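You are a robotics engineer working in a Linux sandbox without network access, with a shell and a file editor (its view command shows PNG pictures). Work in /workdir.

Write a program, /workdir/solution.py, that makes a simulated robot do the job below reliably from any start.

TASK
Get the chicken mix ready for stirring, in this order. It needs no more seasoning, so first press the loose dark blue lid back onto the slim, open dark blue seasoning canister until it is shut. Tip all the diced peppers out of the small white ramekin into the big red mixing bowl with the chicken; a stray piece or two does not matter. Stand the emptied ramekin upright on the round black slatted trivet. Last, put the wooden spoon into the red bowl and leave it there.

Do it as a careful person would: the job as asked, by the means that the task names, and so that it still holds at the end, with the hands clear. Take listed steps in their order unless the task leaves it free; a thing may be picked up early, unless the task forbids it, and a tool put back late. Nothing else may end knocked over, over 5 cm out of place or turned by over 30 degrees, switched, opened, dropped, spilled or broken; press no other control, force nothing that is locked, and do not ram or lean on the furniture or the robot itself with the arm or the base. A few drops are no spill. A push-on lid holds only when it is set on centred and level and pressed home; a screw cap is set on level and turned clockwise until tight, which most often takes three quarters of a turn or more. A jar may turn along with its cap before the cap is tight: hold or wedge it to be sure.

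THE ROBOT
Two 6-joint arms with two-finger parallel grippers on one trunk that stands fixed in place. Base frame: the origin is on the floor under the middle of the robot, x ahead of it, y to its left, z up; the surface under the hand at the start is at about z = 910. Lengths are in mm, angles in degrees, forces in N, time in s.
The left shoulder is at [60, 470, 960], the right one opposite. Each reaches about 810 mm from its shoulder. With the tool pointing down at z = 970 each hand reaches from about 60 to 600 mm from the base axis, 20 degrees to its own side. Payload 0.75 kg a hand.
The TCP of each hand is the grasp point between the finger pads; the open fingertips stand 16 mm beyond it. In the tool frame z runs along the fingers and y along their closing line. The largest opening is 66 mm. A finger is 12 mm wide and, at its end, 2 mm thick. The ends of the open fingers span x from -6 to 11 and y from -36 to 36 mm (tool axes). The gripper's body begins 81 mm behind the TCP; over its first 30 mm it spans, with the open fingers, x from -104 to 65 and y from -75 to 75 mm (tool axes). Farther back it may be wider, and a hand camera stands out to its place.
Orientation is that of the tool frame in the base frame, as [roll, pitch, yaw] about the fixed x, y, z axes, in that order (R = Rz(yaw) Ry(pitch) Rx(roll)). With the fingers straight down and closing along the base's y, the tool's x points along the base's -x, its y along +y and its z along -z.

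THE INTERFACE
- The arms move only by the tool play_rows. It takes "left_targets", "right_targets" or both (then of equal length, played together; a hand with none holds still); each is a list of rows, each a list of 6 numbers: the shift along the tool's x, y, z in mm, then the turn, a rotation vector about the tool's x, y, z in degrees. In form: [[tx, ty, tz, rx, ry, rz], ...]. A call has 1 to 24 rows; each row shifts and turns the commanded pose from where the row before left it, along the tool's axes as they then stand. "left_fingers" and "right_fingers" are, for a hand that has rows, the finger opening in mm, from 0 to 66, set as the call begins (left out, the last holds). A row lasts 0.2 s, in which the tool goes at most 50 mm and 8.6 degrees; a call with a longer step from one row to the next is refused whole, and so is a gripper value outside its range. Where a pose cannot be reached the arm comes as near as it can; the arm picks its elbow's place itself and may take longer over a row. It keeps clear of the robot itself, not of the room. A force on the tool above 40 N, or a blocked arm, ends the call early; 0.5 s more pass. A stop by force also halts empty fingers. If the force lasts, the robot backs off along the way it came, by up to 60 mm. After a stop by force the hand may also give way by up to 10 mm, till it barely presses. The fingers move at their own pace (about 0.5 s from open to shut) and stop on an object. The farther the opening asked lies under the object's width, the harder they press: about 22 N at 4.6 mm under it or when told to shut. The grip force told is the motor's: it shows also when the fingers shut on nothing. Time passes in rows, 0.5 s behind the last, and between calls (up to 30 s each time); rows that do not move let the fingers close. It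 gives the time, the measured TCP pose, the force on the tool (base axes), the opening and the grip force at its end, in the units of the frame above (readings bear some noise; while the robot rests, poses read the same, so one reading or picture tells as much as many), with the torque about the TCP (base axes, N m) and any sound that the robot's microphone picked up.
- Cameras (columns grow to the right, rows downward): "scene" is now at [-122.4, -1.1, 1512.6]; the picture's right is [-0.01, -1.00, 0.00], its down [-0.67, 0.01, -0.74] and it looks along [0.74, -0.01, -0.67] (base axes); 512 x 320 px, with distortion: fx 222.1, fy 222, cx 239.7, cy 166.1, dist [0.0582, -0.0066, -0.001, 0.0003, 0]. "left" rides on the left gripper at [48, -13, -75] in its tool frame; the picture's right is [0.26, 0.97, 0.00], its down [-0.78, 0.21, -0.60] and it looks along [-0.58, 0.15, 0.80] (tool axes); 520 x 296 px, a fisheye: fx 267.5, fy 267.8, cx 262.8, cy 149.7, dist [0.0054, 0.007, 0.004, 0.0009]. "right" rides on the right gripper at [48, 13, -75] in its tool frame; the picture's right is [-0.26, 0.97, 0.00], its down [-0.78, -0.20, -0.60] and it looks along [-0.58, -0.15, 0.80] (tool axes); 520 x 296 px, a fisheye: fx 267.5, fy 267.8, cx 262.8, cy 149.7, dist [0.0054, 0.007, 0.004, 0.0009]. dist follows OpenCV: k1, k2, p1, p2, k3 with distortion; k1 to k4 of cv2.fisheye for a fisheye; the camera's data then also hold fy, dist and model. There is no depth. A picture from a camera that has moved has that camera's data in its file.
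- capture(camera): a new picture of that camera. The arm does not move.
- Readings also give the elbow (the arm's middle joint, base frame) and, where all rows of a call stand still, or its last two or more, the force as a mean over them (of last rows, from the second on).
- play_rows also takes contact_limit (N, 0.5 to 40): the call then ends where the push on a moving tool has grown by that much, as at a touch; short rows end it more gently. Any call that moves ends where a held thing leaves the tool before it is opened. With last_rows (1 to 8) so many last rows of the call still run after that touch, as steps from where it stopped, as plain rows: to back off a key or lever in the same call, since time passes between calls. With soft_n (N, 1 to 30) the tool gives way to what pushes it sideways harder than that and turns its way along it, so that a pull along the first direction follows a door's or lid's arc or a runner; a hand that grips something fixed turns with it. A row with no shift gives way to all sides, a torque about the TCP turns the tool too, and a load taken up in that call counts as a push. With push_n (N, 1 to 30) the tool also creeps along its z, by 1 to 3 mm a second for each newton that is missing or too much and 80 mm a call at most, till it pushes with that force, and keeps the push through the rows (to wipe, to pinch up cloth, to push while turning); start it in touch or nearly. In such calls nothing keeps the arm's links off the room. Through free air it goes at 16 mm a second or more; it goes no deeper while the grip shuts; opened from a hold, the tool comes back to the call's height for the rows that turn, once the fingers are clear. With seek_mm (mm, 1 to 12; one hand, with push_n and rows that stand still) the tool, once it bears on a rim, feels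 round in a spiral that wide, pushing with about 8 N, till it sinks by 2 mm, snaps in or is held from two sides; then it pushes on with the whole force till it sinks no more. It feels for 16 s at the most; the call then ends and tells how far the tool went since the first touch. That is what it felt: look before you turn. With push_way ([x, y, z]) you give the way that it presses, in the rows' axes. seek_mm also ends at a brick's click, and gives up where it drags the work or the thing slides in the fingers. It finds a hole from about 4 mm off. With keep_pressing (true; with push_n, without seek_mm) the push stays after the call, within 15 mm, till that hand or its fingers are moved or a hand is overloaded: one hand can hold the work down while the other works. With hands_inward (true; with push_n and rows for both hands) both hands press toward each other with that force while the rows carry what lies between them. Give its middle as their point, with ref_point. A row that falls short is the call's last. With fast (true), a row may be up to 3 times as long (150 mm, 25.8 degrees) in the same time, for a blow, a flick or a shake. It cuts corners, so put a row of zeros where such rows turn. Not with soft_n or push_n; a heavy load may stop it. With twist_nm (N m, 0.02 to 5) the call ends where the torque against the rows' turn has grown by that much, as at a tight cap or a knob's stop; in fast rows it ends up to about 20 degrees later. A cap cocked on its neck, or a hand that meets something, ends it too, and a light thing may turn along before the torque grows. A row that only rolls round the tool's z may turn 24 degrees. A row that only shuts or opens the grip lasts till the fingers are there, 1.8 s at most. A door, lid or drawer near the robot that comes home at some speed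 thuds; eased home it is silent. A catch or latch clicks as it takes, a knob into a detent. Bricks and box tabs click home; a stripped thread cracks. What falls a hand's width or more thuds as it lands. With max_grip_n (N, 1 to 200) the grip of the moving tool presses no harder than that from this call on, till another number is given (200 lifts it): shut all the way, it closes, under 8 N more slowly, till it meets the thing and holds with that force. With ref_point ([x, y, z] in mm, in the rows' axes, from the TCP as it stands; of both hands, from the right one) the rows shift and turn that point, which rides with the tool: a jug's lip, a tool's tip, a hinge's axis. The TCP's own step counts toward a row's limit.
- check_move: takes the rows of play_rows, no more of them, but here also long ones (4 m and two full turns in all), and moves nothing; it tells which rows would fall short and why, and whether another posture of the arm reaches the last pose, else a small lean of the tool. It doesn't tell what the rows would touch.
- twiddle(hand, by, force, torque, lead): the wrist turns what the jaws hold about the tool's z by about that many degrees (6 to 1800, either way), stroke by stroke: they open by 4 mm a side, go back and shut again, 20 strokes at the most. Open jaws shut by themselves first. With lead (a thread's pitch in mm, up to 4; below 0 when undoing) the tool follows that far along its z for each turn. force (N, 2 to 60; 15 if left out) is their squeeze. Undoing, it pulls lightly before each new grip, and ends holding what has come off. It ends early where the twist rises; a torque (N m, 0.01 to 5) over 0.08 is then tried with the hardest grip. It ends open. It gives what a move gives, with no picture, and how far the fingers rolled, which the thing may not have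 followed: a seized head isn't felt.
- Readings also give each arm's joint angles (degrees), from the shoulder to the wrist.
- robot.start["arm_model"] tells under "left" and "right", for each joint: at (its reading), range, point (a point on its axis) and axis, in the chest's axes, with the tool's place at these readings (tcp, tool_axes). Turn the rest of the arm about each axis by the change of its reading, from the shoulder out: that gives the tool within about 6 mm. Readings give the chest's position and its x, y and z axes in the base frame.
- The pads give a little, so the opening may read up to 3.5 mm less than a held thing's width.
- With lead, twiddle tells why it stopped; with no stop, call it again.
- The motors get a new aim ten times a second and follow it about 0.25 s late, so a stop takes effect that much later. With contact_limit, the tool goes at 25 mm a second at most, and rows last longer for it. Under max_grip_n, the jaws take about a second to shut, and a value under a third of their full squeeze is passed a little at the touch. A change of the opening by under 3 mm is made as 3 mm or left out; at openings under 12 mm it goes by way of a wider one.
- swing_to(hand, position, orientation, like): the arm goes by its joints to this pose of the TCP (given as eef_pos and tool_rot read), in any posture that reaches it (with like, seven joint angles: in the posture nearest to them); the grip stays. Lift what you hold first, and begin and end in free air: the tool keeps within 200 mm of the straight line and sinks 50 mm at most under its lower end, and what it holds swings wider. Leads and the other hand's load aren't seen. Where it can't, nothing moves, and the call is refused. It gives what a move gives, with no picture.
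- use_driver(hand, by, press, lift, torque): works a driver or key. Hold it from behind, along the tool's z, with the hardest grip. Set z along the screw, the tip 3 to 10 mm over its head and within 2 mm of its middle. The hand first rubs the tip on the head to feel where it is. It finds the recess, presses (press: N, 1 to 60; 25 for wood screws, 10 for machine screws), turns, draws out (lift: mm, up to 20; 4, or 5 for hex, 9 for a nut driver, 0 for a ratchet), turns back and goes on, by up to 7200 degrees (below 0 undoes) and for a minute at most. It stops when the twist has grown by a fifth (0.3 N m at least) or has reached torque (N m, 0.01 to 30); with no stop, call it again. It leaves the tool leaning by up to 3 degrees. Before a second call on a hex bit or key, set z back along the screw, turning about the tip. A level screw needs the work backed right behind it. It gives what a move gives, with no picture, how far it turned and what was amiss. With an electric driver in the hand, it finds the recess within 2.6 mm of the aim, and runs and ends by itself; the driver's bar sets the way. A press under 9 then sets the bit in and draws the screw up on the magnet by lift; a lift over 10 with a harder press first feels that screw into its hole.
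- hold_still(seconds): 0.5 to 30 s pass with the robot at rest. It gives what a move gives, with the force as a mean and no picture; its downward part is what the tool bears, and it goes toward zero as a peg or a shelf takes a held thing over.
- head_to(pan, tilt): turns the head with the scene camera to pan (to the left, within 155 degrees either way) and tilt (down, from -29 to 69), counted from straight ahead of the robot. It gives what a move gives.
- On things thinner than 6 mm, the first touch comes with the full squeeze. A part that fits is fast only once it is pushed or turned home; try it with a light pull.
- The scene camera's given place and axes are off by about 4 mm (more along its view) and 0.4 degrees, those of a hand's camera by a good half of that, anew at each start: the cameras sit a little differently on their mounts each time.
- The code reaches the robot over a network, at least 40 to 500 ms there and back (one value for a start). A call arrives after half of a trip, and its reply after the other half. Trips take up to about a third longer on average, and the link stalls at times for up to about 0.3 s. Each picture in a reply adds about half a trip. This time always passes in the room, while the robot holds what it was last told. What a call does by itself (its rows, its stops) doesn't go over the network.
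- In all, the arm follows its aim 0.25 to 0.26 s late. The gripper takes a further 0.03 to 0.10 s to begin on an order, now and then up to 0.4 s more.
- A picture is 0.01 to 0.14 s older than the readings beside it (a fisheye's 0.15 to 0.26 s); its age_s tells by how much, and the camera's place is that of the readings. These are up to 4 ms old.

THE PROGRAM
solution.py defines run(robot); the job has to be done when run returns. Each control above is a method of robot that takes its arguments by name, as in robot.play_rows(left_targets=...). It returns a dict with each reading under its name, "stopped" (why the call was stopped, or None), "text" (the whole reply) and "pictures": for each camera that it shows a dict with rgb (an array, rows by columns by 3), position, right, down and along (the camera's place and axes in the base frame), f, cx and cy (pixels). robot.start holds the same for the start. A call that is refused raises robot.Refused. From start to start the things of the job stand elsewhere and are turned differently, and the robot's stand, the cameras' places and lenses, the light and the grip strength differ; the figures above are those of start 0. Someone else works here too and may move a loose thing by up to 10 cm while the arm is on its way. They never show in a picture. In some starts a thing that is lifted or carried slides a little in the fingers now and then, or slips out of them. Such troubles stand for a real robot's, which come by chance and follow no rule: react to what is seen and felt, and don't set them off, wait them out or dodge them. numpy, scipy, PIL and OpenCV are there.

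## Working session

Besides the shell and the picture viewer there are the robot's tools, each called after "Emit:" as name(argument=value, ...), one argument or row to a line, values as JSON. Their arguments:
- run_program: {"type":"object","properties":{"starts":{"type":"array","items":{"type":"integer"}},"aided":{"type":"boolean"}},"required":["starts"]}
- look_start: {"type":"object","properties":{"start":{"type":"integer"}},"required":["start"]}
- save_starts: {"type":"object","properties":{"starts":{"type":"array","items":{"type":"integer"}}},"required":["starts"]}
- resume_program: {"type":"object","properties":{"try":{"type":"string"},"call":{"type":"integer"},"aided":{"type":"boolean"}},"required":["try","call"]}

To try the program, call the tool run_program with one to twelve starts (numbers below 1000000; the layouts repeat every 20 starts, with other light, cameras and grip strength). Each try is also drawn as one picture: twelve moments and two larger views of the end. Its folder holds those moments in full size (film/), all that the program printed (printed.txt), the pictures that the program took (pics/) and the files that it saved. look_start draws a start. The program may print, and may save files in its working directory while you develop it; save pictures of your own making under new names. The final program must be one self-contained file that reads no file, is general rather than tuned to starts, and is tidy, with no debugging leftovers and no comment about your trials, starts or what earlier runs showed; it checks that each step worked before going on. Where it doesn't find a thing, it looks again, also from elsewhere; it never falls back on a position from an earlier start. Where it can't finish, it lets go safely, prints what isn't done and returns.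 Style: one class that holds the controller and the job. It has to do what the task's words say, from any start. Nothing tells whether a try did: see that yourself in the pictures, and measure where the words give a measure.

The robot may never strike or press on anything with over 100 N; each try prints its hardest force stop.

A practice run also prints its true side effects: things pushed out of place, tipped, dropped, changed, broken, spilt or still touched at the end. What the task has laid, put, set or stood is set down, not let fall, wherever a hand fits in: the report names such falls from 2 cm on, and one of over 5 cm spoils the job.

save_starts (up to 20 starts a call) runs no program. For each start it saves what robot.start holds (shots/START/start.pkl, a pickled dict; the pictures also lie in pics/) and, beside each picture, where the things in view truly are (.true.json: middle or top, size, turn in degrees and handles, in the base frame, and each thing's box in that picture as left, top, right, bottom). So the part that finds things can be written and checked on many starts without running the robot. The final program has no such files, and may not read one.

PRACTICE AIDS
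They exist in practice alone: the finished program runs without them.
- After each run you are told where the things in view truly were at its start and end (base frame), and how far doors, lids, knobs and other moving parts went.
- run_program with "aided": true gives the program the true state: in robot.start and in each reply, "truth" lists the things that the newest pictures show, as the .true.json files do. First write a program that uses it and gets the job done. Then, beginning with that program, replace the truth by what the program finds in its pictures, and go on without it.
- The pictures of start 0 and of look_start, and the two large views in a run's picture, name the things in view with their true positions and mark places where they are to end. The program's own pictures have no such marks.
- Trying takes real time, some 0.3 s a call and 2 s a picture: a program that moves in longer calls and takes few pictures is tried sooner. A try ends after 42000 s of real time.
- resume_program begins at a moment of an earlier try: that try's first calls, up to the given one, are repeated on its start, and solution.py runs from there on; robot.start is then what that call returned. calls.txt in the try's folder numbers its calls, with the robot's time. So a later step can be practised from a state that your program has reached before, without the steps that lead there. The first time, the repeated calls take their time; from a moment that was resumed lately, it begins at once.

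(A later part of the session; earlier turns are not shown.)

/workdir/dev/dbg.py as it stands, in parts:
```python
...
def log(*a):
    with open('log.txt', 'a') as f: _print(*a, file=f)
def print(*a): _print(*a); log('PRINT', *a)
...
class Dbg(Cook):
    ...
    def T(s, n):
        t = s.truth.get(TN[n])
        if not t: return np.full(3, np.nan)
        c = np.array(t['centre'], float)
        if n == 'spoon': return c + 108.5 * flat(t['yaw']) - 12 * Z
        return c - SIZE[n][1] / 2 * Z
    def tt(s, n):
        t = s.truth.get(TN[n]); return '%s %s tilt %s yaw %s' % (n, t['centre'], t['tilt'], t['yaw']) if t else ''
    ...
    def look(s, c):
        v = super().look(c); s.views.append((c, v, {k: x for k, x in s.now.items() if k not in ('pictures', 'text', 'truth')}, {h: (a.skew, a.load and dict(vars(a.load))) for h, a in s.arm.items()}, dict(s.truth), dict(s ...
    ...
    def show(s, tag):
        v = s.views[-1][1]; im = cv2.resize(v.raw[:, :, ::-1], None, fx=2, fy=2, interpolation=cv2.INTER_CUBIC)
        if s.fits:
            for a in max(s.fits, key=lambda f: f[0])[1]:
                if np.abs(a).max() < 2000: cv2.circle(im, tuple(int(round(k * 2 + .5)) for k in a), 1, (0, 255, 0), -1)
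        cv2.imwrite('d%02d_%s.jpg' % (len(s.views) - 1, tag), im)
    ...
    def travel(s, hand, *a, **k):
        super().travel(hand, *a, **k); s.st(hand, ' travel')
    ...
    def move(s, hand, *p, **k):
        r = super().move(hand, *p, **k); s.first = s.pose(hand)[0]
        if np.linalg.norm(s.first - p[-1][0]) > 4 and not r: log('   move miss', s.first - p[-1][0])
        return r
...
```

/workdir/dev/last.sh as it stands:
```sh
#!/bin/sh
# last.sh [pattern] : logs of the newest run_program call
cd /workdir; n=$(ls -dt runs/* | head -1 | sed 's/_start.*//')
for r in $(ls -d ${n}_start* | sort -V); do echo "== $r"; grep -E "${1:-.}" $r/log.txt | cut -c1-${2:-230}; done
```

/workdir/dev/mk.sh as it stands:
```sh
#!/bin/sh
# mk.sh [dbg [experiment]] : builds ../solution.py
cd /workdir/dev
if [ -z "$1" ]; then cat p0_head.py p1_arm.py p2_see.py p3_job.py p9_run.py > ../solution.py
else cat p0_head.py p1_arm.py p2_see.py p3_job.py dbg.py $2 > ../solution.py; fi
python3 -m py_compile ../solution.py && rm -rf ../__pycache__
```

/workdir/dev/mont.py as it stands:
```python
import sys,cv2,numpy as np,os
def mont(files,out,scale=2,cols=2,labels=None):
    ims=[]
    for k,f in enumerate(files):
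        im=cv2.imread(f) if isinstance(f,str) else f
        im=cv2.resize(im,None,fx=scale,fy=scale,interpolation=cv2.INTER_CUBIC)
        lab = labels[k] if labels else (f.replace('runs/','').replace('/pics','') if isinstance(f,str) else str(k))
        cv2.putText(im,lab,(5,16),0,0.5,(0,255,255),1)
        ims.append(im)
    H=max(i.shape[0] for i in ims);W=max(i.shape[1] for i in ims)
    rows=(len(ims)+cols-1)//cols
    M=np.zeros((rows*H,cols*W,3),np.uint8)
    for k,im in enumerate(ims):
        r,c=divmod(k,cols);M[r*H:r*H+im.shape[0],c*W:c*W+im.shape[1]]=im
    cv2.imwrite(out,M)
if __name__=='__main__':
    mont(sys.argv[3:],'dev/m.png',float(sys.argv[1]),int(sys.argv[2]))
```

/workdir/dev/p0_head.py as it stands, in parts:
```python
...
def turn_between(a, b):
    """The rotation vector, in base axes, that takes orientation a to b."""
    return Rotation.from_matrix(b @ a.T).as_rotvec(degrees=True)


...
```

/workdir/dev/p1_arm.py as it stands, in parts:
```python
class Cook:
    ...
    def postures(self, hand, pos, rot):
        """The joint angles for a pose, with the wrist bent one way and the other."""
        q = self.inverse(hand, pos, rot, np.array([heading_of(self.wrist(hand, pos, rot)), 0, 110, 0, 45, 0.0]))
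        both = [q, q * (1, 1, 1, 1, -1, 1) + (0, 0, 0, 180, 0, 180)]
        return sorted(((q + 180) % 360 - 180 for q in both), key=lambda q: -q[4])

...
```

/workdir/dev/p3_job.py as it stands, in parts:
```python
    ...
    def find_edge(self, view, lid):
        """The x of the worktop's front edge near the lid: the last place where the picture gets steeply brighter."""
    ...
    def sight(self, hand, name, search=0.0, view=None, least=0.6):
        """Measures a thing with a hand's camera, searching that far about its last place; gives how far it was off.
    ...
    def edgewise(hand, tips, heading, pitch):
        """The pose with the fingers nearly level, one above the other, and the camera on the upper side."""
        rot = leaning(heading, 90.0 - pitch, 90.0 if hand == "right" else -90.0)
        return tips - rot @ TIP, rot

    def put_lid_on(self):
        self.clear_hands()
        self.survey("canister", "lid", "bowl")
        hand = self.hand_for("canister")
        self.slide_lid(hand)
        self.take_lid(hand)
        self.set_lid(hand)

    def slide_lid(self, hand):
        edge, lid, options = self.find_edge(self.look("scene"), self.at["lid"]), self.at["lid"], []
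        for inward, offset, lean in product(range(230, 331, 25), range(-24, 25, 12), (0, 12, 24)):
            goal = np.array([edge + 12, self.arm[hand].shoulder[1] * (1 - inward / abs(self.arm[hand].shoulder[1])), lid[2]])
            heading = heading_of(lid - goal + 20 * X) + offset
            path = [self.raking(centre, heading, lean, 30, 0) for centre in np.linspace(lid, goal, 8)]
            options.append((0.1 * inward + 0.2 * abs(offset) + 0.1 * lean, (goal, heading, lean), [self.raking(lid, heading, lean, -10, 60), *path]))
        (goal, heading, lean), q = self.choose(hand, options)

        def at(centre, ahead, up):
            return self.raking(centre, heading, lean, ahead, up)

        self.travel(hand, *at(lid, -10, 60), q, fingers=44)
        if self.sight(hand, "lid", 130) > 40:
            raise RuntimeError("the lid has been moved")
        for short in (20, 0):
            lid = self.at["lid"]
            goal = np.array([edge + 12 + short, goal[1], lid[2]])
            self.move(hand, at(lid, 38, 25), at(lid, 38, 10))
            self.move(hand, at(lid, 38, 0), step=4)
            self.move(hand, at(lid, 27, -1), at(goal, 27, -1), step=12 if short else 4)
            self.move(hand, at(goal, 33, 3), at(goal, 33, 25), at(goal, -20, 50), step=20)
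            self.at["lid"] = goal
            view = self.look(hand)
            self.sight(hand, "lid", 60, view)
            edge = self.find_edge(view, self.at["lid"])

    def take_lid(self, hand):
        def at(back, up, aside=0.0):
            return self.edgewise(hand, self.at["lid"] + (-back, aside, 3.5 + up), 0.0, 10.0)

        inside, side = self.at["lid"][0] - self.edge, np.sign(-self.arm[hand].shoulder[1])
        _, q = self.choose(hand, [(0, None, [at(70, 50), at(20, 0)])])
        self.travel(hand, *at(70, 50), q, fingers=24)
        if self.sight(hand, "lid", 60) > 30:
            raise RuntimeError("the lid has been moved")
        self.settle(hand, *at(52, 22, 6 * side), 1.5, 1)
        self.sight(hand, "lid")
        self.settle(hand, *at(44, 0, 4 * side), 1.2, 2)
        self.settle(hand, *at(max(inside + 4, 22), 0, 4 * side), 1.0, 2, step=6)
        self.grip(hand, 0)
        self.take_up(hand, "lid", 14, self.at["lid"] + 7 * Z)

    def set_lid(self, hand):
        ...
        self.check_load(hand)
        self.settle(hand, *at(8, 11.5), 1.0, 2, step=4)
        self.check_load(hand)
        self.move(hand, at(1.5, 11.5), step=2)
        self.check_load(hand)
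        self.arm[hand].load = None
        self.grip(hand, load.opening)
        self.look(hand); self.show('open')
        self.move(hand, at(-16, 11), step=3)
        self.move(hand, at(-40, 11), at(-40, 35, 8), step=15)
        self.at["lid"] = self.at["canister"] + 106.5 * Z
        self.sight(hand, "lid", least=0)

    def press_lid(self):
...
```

View /workdir/dev/m.png

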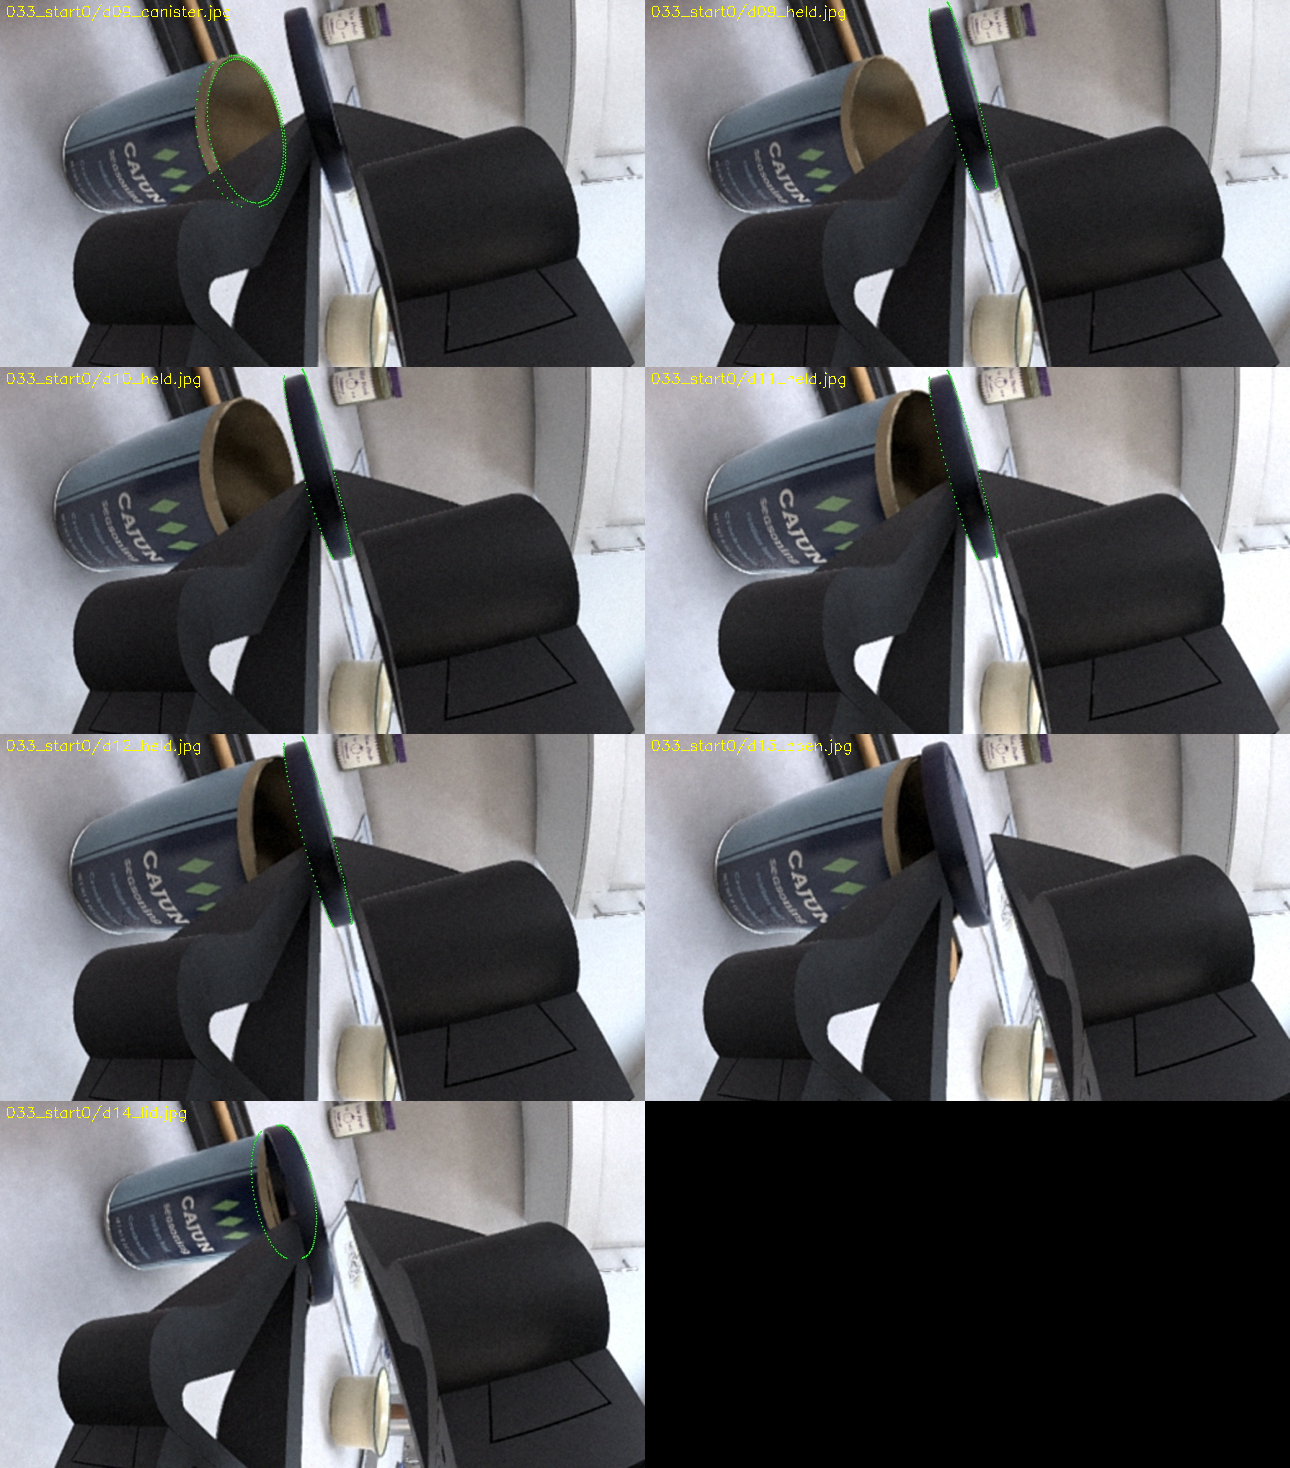

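```bash
cd /workdir/dev; cat > ../solution.py <<'E'
import numpy as np, cv2
from scipy.spatial.transform import Rotation
def run(robot):
    s=robot.start; R=Rotation.from_euler('xyz',s['right_tool_rot'],degrees=True).as_matrix(); f=open('log.txt','w'); print(s['right_tool_rot'],R.round(2),file=f)
    def st(r,k):
        c=robot.capture(camera='right'); t={x['name']:x for x in c['truth']}
        cv2.imwrite('d%02d.jpg'%k,cv2.resize(c['pictures']['right']['rgb'][:170,130:350,::-1],None,fx=2,fy=2,interpolation=cv2.INTER_CUBIC))
        print(k,r['right_eef_pos'],r['right_width'],*[(t[n]['centre'],t[n]['tilt']) for n in ('canister lid','seasoning canister') if n in t],file=f)
    st(s,0)
    st(robot.play_rows(right_targets=[[0]*6]*4,right_fingers=14),1)
    for k in range(2,12):
        st(robot.play_rows(right_targets=[[*(R.T@[-2.5,0,0]),0,0,0]]),k)
    f.close()
E
sed -n 38,44p ../runs/033_start0/calls.txt | cut -c1-150
```

```text
38 54.5 s play_rows
39 54.8 s capture
40 56.7 s play_rows
41 57.0 s capture
42 59.9 s play_rows
43 60.2 s capture
44 62.4 s play_rows
```

Emit:
resume_program(
  try="033_start0",
  call=41,
  aided=true,
)

```text
start 0: the program ran to its end; ended at 76 s after 23 calls; force stops 0; side effects: seasoning can/cap is still touched; picture: runs/034_start0/film.png
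truly, at the start (base frame, mm): seasoning canister middle [400.0, -280.0, 965.0], turned -90.0 degrees; ramekin middle [360.0, 190.0, 939.0], turned -90.0 degrees; mixing bowl middle [400.0, -50.0, 966.0], turned -90.0 degrees; trivet middle [340.0, 360.0, 919.0], turned -90.0 degrees; wooden spoon middle [537.0, -345.0, 922.0], turned -89.0 degrees; canister lid middle [340.0, -380.0, 914.0], turned -90.0 degrees; spoon rest middle [537.0, -335.0, 917.0], turned -89.0 degrees; top worktop unit drawer middle [458.0, 370.0, 780.0], slid to 0.0 (shut 0.0, open 475.0)
truly, at the end (base frame, mm): seasoning canister middle [387.0, -279.0, 971.0], turned -88.0 degrees; ramekin middle [360.0, 190.0, 939.0], turned -90.0 degrees; mixing bowl middle [400.0, -50.0, 966.0], turned -90.0 degrees; trivet middle [340.0, 360.0, 919.0], turned -90.0 degrees; wooden spoon middle [537.0, -345.0, 922.0], turned -89.0 degrees; canister lid middle [374.0, -279.0, 1034.0], turned -92.0 degrees; spoon rest middle [537.0, -335.0, 917.0], turned -89.0 degrees; top worktop unit drawer middle [458.0, 370.0, 780.0], slid to 0.0 (shut 0.0, open 475.0)
truly, parts that move: top worktop unit drawer slides from 0 (shut) to 475 (open) mm: 0 at the start, 0 to 0 on the way, 0 at the end; right pan cupboard door turns from 0 (shut) to 108 (open) degrees: 0 at the start, 0 to 0 on the way, 0 at the end; left pan cupboard door turns from 0 (shut) to 108 (open) degrees: 0 at the start, 0 to 0 on the way, 0 at the end
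```

```bash
cd /workdir; dev/last.sh; python3 dev/mont.py 0.8 4 $(ls -dt runs/* | head -1)/d*.jpg
```

```text
== runs/034_start0
[104.1, -0.9, 93.0] [[-0.05  0.24  0.97]
 [ 1.   -0.    0.05]
 [ 0.02  0.97 -0.24]]
0 [357.6, -287.8, 1036.4] 5.6 ([398.0, -280.0, 1031.0], 16) ([398.0, -280.0, 966.0], 2)
1 [357.5, -288.0, 1036.1] 13.6 ([398.0, -280.0, 1028.0], 13) ([398.0, -280.0, 966.0], 1)
2 [355.7, -288.2, 1036.1] 13.6 ([396.0, -280.0, 1029.0], 12) ([397.0, -280.0, 966.0], 2)
3 [353.5, -287.4, 1036.1] 13.6 ([394.0, -279.0, 1030.0], 12) ([396.0, -279.0, 967.0], 3)
4 [351.4, -287.7, 1036.7] 13.6 ([392.0, -279.0, 1030.0], 11) ([395.0, -279.0, 967.0], 4)
5 [348.4, -287.1, 1037.2] 13.6 ([389.0, -279.0, 1031.0], 10) ([394.0, -279.0, 968.0], 5)
6 [345.6, -287.0, 1037.5] 13.6 ([385.0, -278.0, 1032.0], 9) ([392.0, -279.0, 969.0], 7)
7 [343.2, -287.3, 1036.8] 13.6 ([383.0, -278.0, 1032.0], 8) ([391.0, -279.0, 969.0], 8)
8 [341.0, -287.4, 1037.1] 13.6 ([381.0, -279.0, 1033.0], 7) ([390.0, -279.0, 969.0], 9)
9 [338.0, -287.7, 1036.2] 13.6 ([379.0, -279.0, 1033.0], 6) ([389.0, -279.0, 970.0], 10)
10 [336.3, -288.0, 1036.6] 13.6 ([377.0, -279.0, 1033.0], 6) ([388.0, -279.0, 970.0], 11)
11 [333.6, -287.2, 1035.9] 13.6 ([374.0, -279.0, 1034.0], 4) ([387.0, -279.0, 971.0], 12)
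```

View /workdir/dev/m.png

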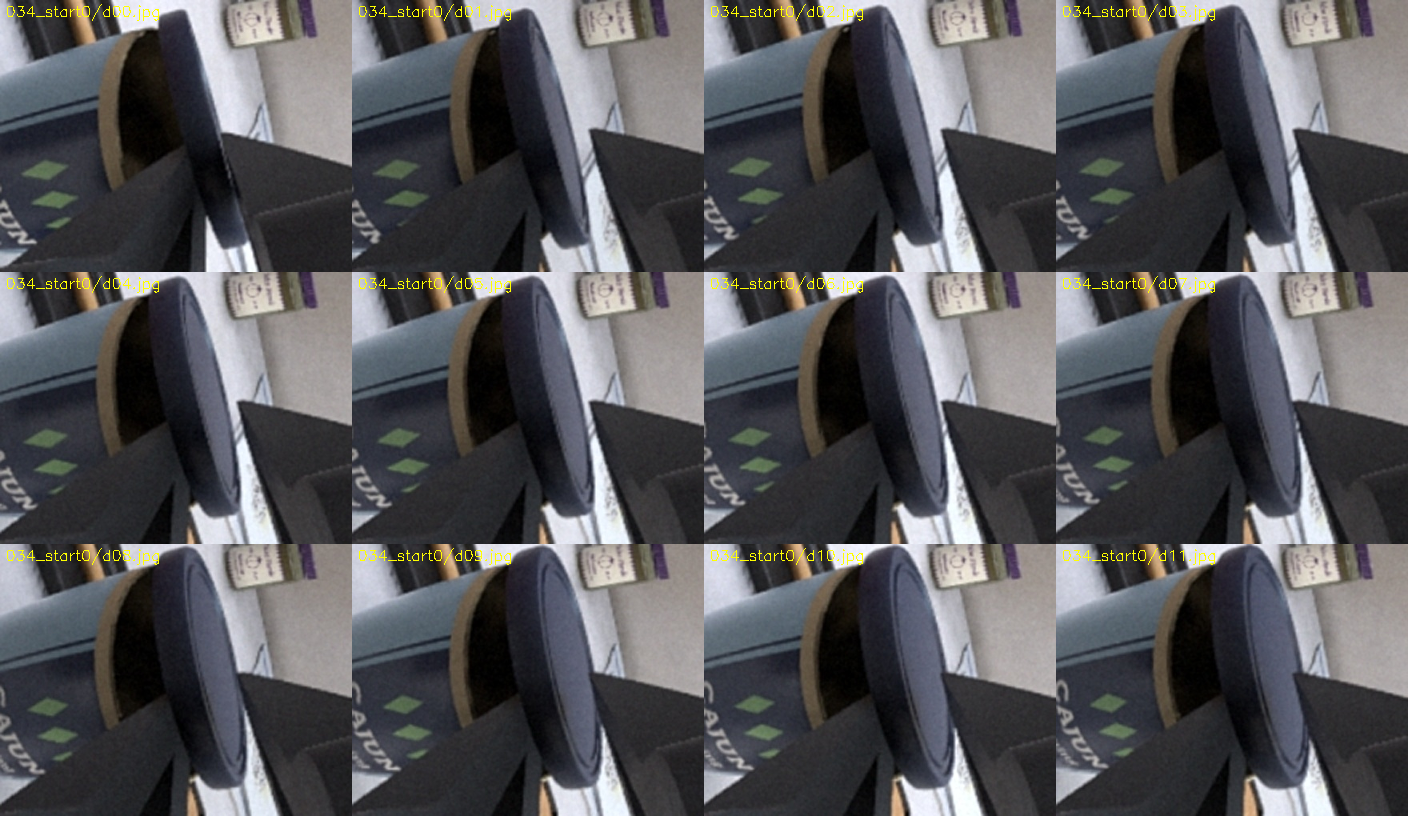

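```bash
cd /workdir/dev; cat > ../solution.py <<'E'
import numpy as np, cv2
from scipy.spatial.transform import Rotation
def run(robot):
    s=robot.start; R=Rotation.from_euler('xyz',s['right_tool_rot'],degrees=True).as_matrix(); f=open('log.txt','w')
    def st(r,k):
        c=robot.capture(camera='right'); t={x['name']:x for x in c['truth']}
        cv2.imwrite('d%02d.jpg'%k,cv2.resize(c['pictures']['right']['rgb'][:170,130:350,::-1],None,fx=2,fy=2,interpolation=cv2.INTER_CUBIC))
        print(k,r['right_eef_pos'],r['right_tool_rot'],r['right_width'],*[(t[n]['centre'],t[n]['tilt']) for n in ('canister lid','seasoning canister') if n in t],file=f)
    st(robot.play_rows(right_targets=[[0,2,0,0,0,0]]*2+[[0]*6]*2,right_fingers=20),0)
    for k in range(1,5):
        r=robot.play_rows(right_targets=[[0,0,0,2,0,0]]*4,ref_point=[2,-10,12]); st(r,k)
    R=Rotation.from_euler('xyz',r['right_tool_rot'],degrees=True).as_matrix()
    for k in range(5,12):
        st(robot.play_rows(right_targets=[[*(R.T@[-2.5,0,0]),0,0,0]]),k)
    f.close()
E
```

```text
(no output)
```

Emit:
resume_program(
  try="033_start0",
  call=41,
  aided=true,
)

```text
start 0: the program ran to its end; ended at 79 s after 24 calls; force stops 0; side effects: seasoning can is still touched; seasoning can/cap is still touched; picture: runs/035_start0/film.png
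truly, at the start (base frame, mm): seasoning canister middle [400.0, -280.0, 965.0], turned -90.0 degrees; ramekin middle [360.0, 190.0, 939.0], turned -90.0 degrees; mixing bowl middle [400.0, -50.0, 966.0], turned -90.0 degrees; trivet middle [340.0, 360.0, 919.0], turned -90.0 degrees; wooden spoon middle [537.0, -345.0, 922.0], turned -89.0 degrees; canister lid middle [340.0, -380.0, 914.0], turned -90.0 degrees; spoon rest middle [537.0, -335.0, 917.0], turned -89.0 degrees; top worktop unit drawer middle [458.0, 370.0, 780.0], slid to 0.0 (shut 0.0, open 475.0)
truly, at the end (base frame, mm): seasoning canister middle [389.0, -282.0, 968.0], turned -92.0 degrees; ramekin middle [360.0, 190.0, 939.0], turned -90.0 degrees; mixing bowl middle [400.0, -50.0, 966.0], turned -90.0 degrees; trivet middle [340.0, 360.0, 919.0], turned -90.0 degrees; wooden spoon middle [537.0, -345.0, 922.0], turned -89.0 degrees; canister lid middle [383.0, -282.0, 1027.0], turned -96.0 degrees; spoon rest middle [537.0, -335.0, 917.0], turned -89.0 degrees; top worktop unit drawer middle [458.0, 370.0, 780.0], slid to 0.0 (shut 0.0, open 475.0)
truly, parts that move: top worktop unit drawer slides from 0 (shut) to 475 (open) mm: 0 at the start, 0 to 0 on the way, 0 at the end
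```

```bash
cd /workdir; dev/last.sh; python3 dev/mont.py 0.6 4 $(ls -dt runs/* | head -1)/d*.jpg
```

```text
== runs/035_start0
0 [357.1, -288.5, 1036.9] [104.2, -0.7, 92.9] 19.5 ([397.0, -279.0, 1027.0], 11) ([397.0, -279.0, 966.0], 1)
1 [358.3, -288.9, 1036.8] [112.7, -0.4, 93.2] 19.5 ([397.0, -280.0, 1027.0], 10) ([397.0, -279.0, 966.0], 1)
2 [359.2, -290.4, 1035.1] [120.3, -0.3, 93.1] 19.5 ([396.0, -281.0, 1025.0], 10) ([397.0, -279.0, 966.0], 2)
3 [358.8, -290.0, 1034.6] [121.0, -0.9, 92.9] 19.5 ([395.0, -281.0, 1025.0], 10) ([396.0, -279.0, 966.0], 2)
4 [358.1, -289.0, 1036.4] [121.6, -1.9, 92.2] 19.5 ([395.0, -280.0, 1026.0], 10) ([396.0, -279.0, 966.0], 2)
5 [356.8, -287.3, 1036.4] [121.6, -1.8, 92.4] 19.5 ([394.0, -281.0, 1026.0], 11) ([395.0, -281.0, 966.0], 2)
6 [355.5, -286.3, 1036.5] [121.7, -1.7, 92.4] 19.5 ([392.0, -281.0, 1026.0], 10) ([394.0, -281.0, 966.0], 2)
7 [353.9, -285.1, 1036.3] [121.7, -1.7, 92.5] 19.5 ([391.0, -281.0, 1026.0], 9) ([394.0, -282.0, 966.0], 2)
8 [352.3, -285.1, 1034.9] [121.8, -1.7, 92.4] 19.5 ([390.0, -282.0, 1026.0], 7) ([393.0, -282.0, 967.0], 3)
9 [350.4, -284.7, 1034.4] [121.8, -1.7, 92.4] 19.4 ([388.0, -281.0, 1026.0], 7) ([392.0, -282.0, 967.0], 4)
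10 [347.8, -284.5, 1034.5] [121.7, -1.6, 92.4] 19.4 ([385.0, -281.0, 1027.0], 5) ([390.0, -282.0, 968.0], 5)
11 [345.6, -285.4, 1034.5] [121.5, -1.7, 92.3] 19.5 ([383.0, -282.0, 1027.0], 5) ([389.0, -282.0, 968.0], 6)
```

View /workdir/dev/m.png

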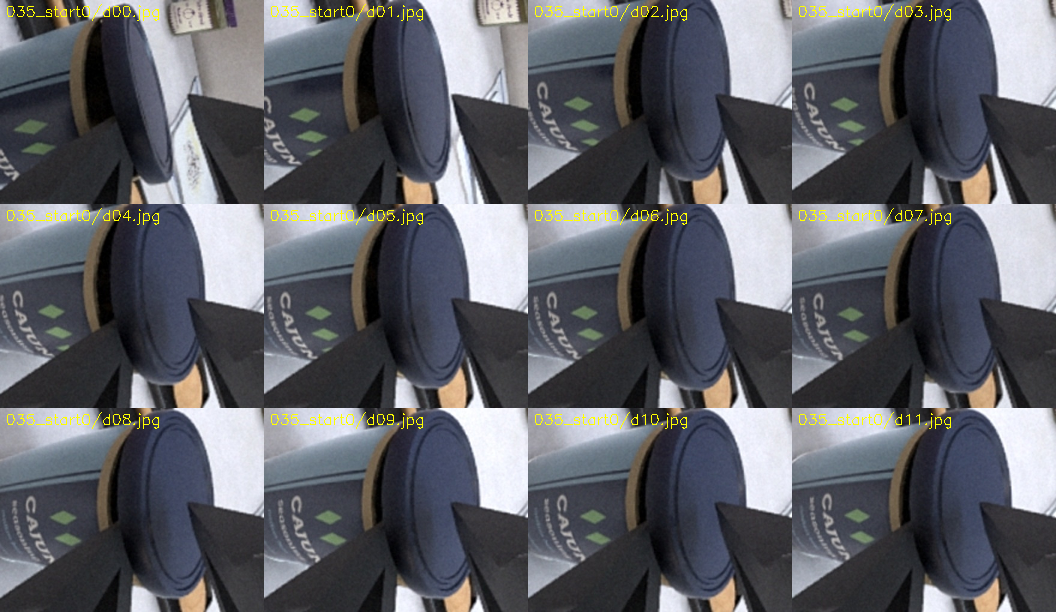

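```bash
cd /workdir/dev; python3 - <<'E'
s=open('p3_job.py').read()
s=s.replace('''        for short in (20, 0):
            lid = self.at["lid"]
            goal = np.array([edge + 12 + short, goal[1], lid[2]])
''','''        way = goal - lid - 20 * X
        for short in (20, 0):
            lid = self.at["lid"]
            goal = lid + (edge + 14 + short - lid[0]) / way[0] * way
''')
s=s.replace("goal = np.array([edge + 12, self","goal = np.array([edge + 14, self")
s=s.replace('''        if self.sight(hand, "lid", 60) > 30:
            raise RuntimeError("the lid has been moved")
''','''        view = self.look(hand)
        self.sight(hand, "lid", 80, view)
        if abs(self.at["lid"][0] - self.find_edge(view, self.at["lid"]) - inside) > 12:
            raise RuntimeError("the lid has been moved")
''')
s=s.replace("*at(max(inside + 4, 22), 0, 4 * side)","*at(34.7 - self.depth, 0, 4 * side)")
s=s.replace('''        self.move(hand, at(-16, 11), step=3)
''','''        for back in (-2, -5, -8, -11, -14):
            self.move(hand, at(back, 11), step=3)
            self.look(hand); self.show('back'); log(back, self.tt('lid'), self.tt('canister'))
''')
open('p3_job.py','w').write(s)
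E
cat > e5.py <<'E'
class E(Dbg):
    depth = 7
    def run(s):
        s.put_lid_on(); log(s.tt('lid'), s.tt('canister')); s.press_lid()
EXP = E
E
./mk.sh dbg e5.py
```

```text
(no output)
```

Emit:
run_program(
  starts=[0,1],
  aided=true,
)

```text
start 0: the program ran to its end; ended at 44 s after 29 calls; force stops 0; side effects: none; picture: runs/036_start0/film.png
truly, at the start (base frame, mm): seasoning canister middle [400.0, -280.0, 965.0], turned -90.0 degrees; ramekin middle [360.0, 190.0, 939.0], turned -90.0 degrees; mixing bowl middle [400.0, -50.0, 966.0], turned -90.0 degrees; trivet middle [340.0, 360.0, 919.0], turned -90.0 degrees; wooden spoon middle [537.0, -345.0, 922.0], turned -89.0 degrees; canister lid middle [340.0, -380.0, 914.0], turned -90.0 degrees; spoon rest middle [537.0, -335.0, 917.0], turned -89.0 degrees; top worktop unit drawer middle [458.0, 370.0, 780.0], slid to 0.0 (shut 0.0, open 475.0)
truly, at the end (base frame, mm): seasoning canister middle [400.0, -280.0, 965.0], turned -90.0 degrees; ramekin middle [360.0, 190.0, 939.0], turned -90.0 degrees; mixing bowl middle [400.0, -50.0, 966.0], turned -90.0 degrees; trivet middle [340.0, 360.0, 919.0], turned -90.0 degrees; wooden spoon middle [537.0, -345.0, 922.0], turned -89.0 degrees; canister lid middle [237.0, -258.0, 914.0], turned -87.0 degrees; spoon rest middle [537.0, -335.0, 917.0], turned -89.0 degrees; top worktop unit drawer middle [458.0, 370.0, 780.0], slid to 0.0 (shut 0.0, open 475.0)
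truly, parts that move: top worktop unit drawer slides from 0 (shut) to 475 (open) mm: 0 at the start, 0 to 0 on the way, 0 at the end; right pan cupboard door turns from 0 (shut) to 108 (open) degrees: 0 at the start, 0 to 0 on the way, 0 at the end

start 1: the program ran to its end; ended at 50 s after 29 calls; force stops 0; side effects: none; picture: runs/036_start1/film.png
truly, at the start (base frame, mm): seasoning canister middle [400.0, -280.0, 965.0], turned -90.0 degrees; ramekin middle [360.0, 190.0, 939.0], turned -90.0 degrees; mixing bowl middle [400.0, -50.0, 966.0], turned -90.0 degrees; trivet middle [340.0, 360.0, 919.0], turned -90.0 degrees; wooden spoon middle [537.0, -345.0, 922.0], turned -89.0 degrees; canister lid middle [340.0, -380.0, 914.0], turned -90.0 degrees; spoon rest middle [537.0, -335.0, 917.0], turned -89.0 degrees; top worktop unit drawer middle [458.0, 370.0, 780.0], slid to 0.0 (shut 0.0, open 475.0); chip bowl middle [580.0, -750.0, 953.0], turned -90.0 degrees
truly, at the end (base frame, mm): seasoning canister middle [400.0, -280.0, 965.0], turned -90.0 degrees; ramekin middle [360.0, 190.0, 939.0], turned -90.0 degrees; mixing bowl middle [400.0, -50.0, 966.0], turned -90.0 degrees; trivet middle [340.0, 360.0, 919.0], turned -90.0 degrees; wooden spoon middle [537.0, -345.0, 922.0], turned -89.0 degrees; canister lid middle [227.0, -261.0, 914.0], turned -76.0 degrees; spoon rest middle [537.0, -335.0, 917.0], turned -89.0 degrees; top worktop unit drawer middle [458.0, 370.0, 780.0], slid to 0.0 (shut 0.0, open 475.0)
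truly, parts that move: top worktop unit drawer slides from 0 (shut) to 475 (open) mm: 0 at the start, 0 to 0 on the way, 0 at the end; right pan cupboard door turns from 0 (shut) to 108 (open) degrees: 0 at the start, 0 to 0 on the way, 0 at the end
```

```bash
cd /workdir; dev/last.sh . 200 | grep -v "^survey\|choose\|travel\|^  "
```

```text
== runs/036_start0
 edge 213.0 inside 120.6 true inside 120.0
 sight v2 lid [ 339.8 -376.6  909.5] err [-0.2  3.4 -1. ] skew [ 0.6 -0.9 -0. ] score 1.00 match 0.95/3
 sight v3 lid [ 243.8 -271.4  909. ] err [-4.2  0.6 -1.5] skew [ 1.1 -2.9 -0. ] score 0.76 match 1.00/1
 edge 217.0 inside 26.8 true inside 28.0
 sight v4 lid [ 231.4 -269.4  896.3] err [ -2.6 -11.4 -14.2] skew [ 0.7 -5.2 -0. ] score 0.71 match 0.87/8
 edge 217.0 inside 14.4 true inside 14.0
 sight v5 lid [ 232.9 -274.4  903.5] err [ -1.1 -16.4  -7. ] skew [-0.6 -5.1  0.6] score 0.75 match 1.00/2
 edge 212.0 inside 20.9 true inside 14.0
 sight v6 lid [ 232.6 -272.3  903.7] err [ -1.4 -14.3  -6.8] skew [-0.5 -5.1  0.7] score 0.00 match 1.00/1
 grip 0      c29 t=44 pos [ 184.5 -271.8  919.9] lead [  4.3   3.6 -12.7] F [ 2.3 -8.   4.7] w 0.0 g 17.2 q [ 112   10  154  -72   84 -105]
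Traceback (most recent call last):
RuntimeError: the fingers have missed the lid
END t=44 calls 29 lid [237.0, -258.0, 914.0] tilt 0 yaw -87.0 canister [400.0, -280.0, 965.0] tilt 0 yaw -90.0 ramekin [360.0, 190.0, 939.0] tilt 0 yaw -90.0 bowl [400.0, -50.0, 966.0] tilt 0 yaw -90.
== runs/036_start1
 edge 225.0 inside 121.4 true inside 120.0
 sight v2 lid [ 336.7 -374.9  909.9] err [-3.3  5.1 -0.6] skew [ 0.8 -4.1  0. ] score 1.00 match 1.00/2
 sight v3 lid [ 256.5 -294.5  910. ] err [-6.5  2.5 -0.5] skew [-0.5 -5.5 -0.1] score 0.95 match 1.00/1
 edge 208.0 inside 48.5 true inside 43.0
 sight v4 lid [ 218.6 -259.3  910.9] err [-8.4  1.7  0.4] skew [-1.1 -5.4 -0.1] score 0.72 match 0.88/8
 edge 214.0 inside 4.6 true inside 7.0
 sight v5 lid [ 229.9 -298.6  893.2] err [  2.9 -37.6 -17.3] skew [-0.8 -4.8  3.1] score 0.78 match 0.94/5
 edge 227.0 inside 2.9 true inside 7.0
 sight v6 lid [ 229.7 -295.4  901.2] err [  2.7 -34.4  -9.3] skew [-1.1 -4.8  3.1] score 0.00 match 0.95/1
 grip 0      c29 t=49 pos [ 170.6 -280.2  928.9] lead [ 17.9 -18.3 -23.8] F [-3.4  5.   3.3] w 0.0 g 22.8 q [ 116    7  154  -66   86 -108]
Traceback (most recent call last):
RuntimeError: the fingers have missed the lid
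END t=49 calls 29 lid [227.0, -261.0, 914.0] tilt 0 yaw -76.0 canister [400.0, -280.0, 965.0] tilt 0 yaw -90.0 ramekin [360.0, 190.0, 939.0] tilt 0 yaw -90.0 bowl [400.0, -50.0, 966.0] tilt 0 yaw -90.
```

```bash
cd /workdir; dev/last.sh 'STOP|TEXT|miss|travel' 300; python3 dev/mont.py 0.55 2 runs/036_start0/d0[34]*.jpg runs/036_start1/d0[3-6]*.jpg
```

```text
== runs/036_start0
 travel      c4 t=6 pos [ 333.6 -382.6  989.5] lead [-0.5  1.3 -1.7] F [0.9 1.6 7. ] w 44.0 g 0.0 q [ 18 -12 117   0  75  90]
   move miss [-4.   0.5 -0.7]
 travel      c18 t=32 pos [ 139.5 -271.5  952.3] lead [ 4.1 -1.6  0.1] F [-1.3  4.7  6.5] w 24.0 g 0.1 q [ 123    4  149  -61   93 -112]
   move miss [-2.6  0.1 10.1]
   move miss [-4.5 -1.5 13.4]
    raise RuntimeError("the fingers have missed the %s" % name)
RuntimeError: the fingers have missed the lid
== runs/036_start1
 travel      c4 t=6 pos [ 346.8 -376.3  990. ] lead [-0.8  1.1 -2.2] F [0.5 0.7 6.4] w 44.1 g 0.0 q [ 18  -9 114   0  75  89]
   move miss [ 1.8 -3.7  0.9]
 travel      c18 t=35 pos [ 130.3 -260.8  969.5] lead [ 0.4 -1.9 -2.6] F [-1.7  1.8  5.9] w 23.9 g 0.1 q [ 123    1  146  -61   95 -118]
   move miss [-7.5 10.7 12.4]
   move miss [-11.8  10.5  19.2]
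   move miss [-14.2  14.6  21.9]
    raise RuntimeError("the fingers have missed the %s" % name)
RuntimeError: the fingers have missed the lid
```

View /workdir/dev/m.png

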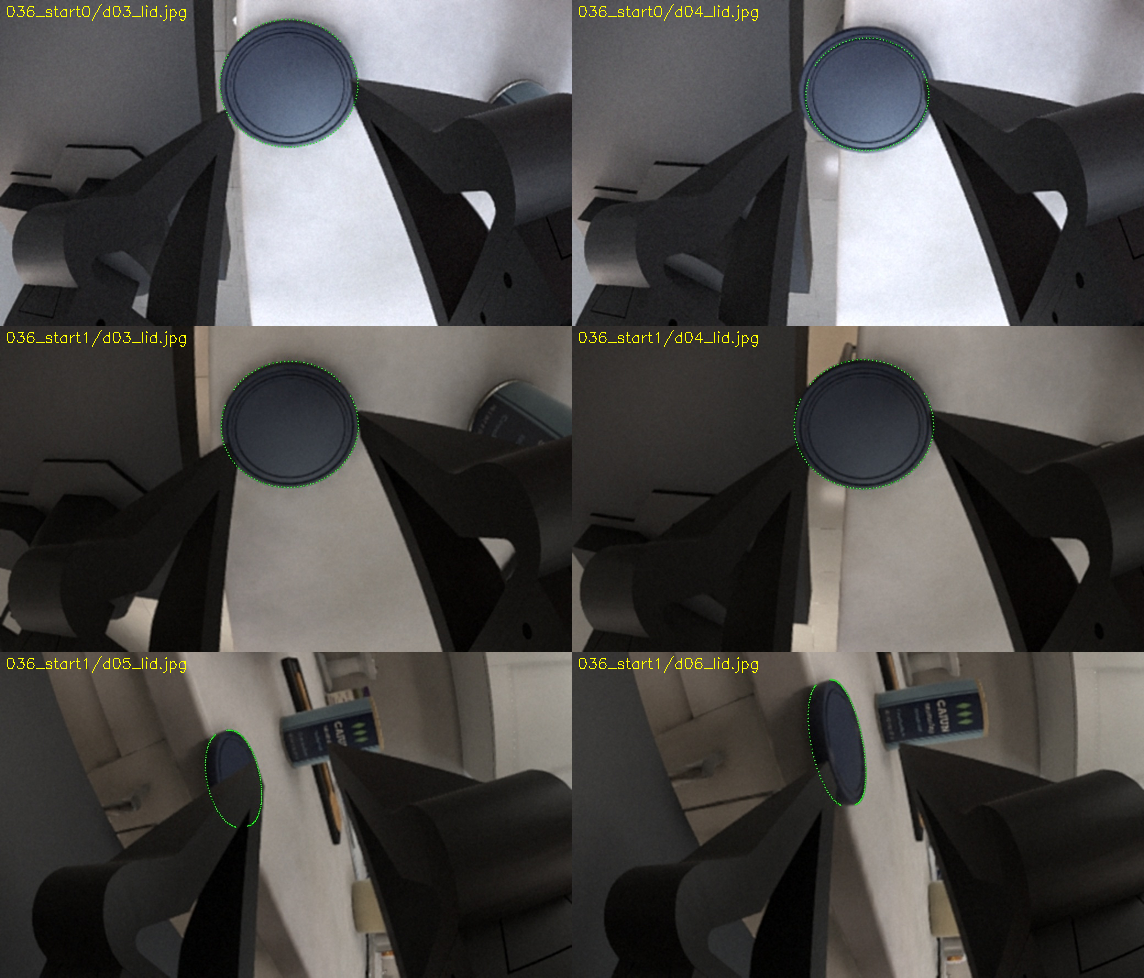

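```bash
cd /workdir/dev; cat > e6.py <<'E'
class E(Dbg):
    def run(s):
        h='right'; s.edge=220
        pos, rot = s.edgewise(h, np.array([190,-200,1000.]), 0, 15)
        s.travel(h, pos, rot, s.postures(h,pos,rot)[0], fingers=24); p0,r0=s.arm[h].aim; seen=set()
        for x,y in ((160,-300),(200,-300),(160,-260),(200,-260),(200,-220),(160,-220),(200,-180),(160,-180),(200,-100)):
            out=[]
            for hd in (0,-20):
              for pitch in (10,18):
                p,r=s.edgewise(h,np.array([x,y,950.]),hd,pitch)
                rows=[np.r_[r0.T@(p-p0),r0.T@turn_between(r0,r)].tolist()]+[np.r_[r.T@(-5*Z),0,0,0].tolist()]*18
                t=s.robot.check_move(right_targets=rows)['text']
                import re
                m=re.search(r'[Rr]ows? (\d+)',t)
                out.append('hd%d p%d: %s'%(hd,pitch,m and 955-5*int(m.group(1))))
                if len(seen)<3 : seen.add(t); log(t[:500])
            log(x,y,out)
EXP = E
E
./mk.sh dbg e6.py
```

```text
(no output)
```

Emit:
run_program(
  starts=[0],
  aided=true,
)

```text
start 0: the program ran to its end; ended at 17 s after 38 calls; force stops 0; side effects: none; picture: runs/037_start0/film.png
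truly, at the start (base frame, mm): seasoning canister middle [400.0, -280.0, 965.0], turned -90.0 degrees; ramekin middle [360.0, 190.0, 939.0], turned -90.0 degrees; mixing bowl middle [400.0, -50.0, 966.0], turned -90.0 degrees; trivet middle [340.0, 360.0, 919.0], turned -90.0 degrees; wooden spoon middle [537.0, -345.0, 922.0], turned -89.0 degrees; canister lid middle [340.0, -380.0, 914.0], turned -90.0 degrees; spoon rest middle [537.0, -335.0, 917.0], turned -89.0 degrees; top worktop unit drawer middle [458.0, 370.0, 780.0], slid to 0.0 (shut 0.0, open 475.0)
truly, at the end (base frame, mm): seasoning canister middle [400.0, -280.0, 965.0], turned -90.0 degrees; ramekin middle [360.0, 190.0, 939.0], turned -90.0 degrees; mixing bowl middle [400.0, -50.0, 966.0], turned -90.0 degrees; trivet middle [340.0, 360.0, 919.0], turned -90.0 degrees; wooden spoon middle [537.0, -345.0, 922.0], turned -89.0 degrees; canister lid middle [340.0, -380.0, 914.0], turned -90.0 degrees; spoon rest middle [537.0, -335.0, 917.0], turned -89.0 degrees; top worktop unit drawer middle [458.0, 370.0, 780.0], slid to 0.0 (shut 0.0, open 475.0)
truly, parts that move: top worktop unit drawer slides from 0 (shut) to 475 (open) mm: 0 at the start, 0 to 0 on the way, 0 at the end
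```

```bash
cd /workdir; dev/last.sh . 500 | grep -v END
```

```text
== runs/037_start0
 travel      c2 t=5 pos [ 173.9 -204.3 1006.1] lead [-2.2  1.7 -2.1] F [-1.   2.7  6.6] w 23.7 g 0.0 q [ 107   -1  133  -68   92 -135]
right hand would fall short: row 6, 7, 8, 9, 10, 11, 12, 13, 14, 15, 16, 17, 18, 19 (row 6: the arm would meet the robot's body; short by 4.0 mm and 0.0 degrees; no clear posture reaches the last pose from here)
right hand would fall short: row 10, 11, 12, 13, 14, 15, 16, 17, 18, 19 (row 10: the arm would meet the robot's body; short by 7.0 mm and 0.0 degrees; no clear posture reaches the last pose from here; it does with the tool turned by [-7.0, 21.0, -20.0] degrees about the base axes)
right hand would fall short: row 13, 14, 15, 16, 17, 18, 19 (row 13: the arm would meet the robot's body; short by 5.0 mm and 0.0 degrees; no clear posture reaches the last pose from here; it does with the tool turned by [10.0, 28.0, 0.0] degrees about the base axes)
160 -300 ['hd0 p10: 925', 'hd0 p18: 905', 'hd-20 p10: 890', 'hd-20 p18: 875']
200 -300 ['hd0 p10: 940', 'hd0 p18: 920', 'hd-20 p10: 890', 'hd-20 p18: 875']
160 -260 ['hd0 p10: 890', 'hd0 p18: 875', 'hd-20 p10: 890', 'hd-20 p18: 875']
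200 -260 ['hd0 p10: 890', 'hd0 p18: 875', 'hd-20 p10: 890', 'hd-20 p18: 875']
200 -220 ['hd0 p10: 890', 'hd0 p18: 875', 'hd-20 p10: 890', 'hd-20 p18: 875']
160 -220 ['hd0 p10: 890', 'hd0 p18: 875', 'hd-20 p10: 890', 'hd-20 p18: 875']
200 -180 ['hd0 p10: 890', 'hd0 p18: 875', 'hd-20 p10: 890', 'hd-20 p18: 875']
160 -180 ['hd0 p10: 890', 'hd0 p18: 875', 'hd-20 p10: 890', 'hd-20 p18: 875']
200 -100 ['hd0 p10: 890', 'hd0 p18: 875', 'hd-20 p10: 890', 'hd-20 p18: 875']
```

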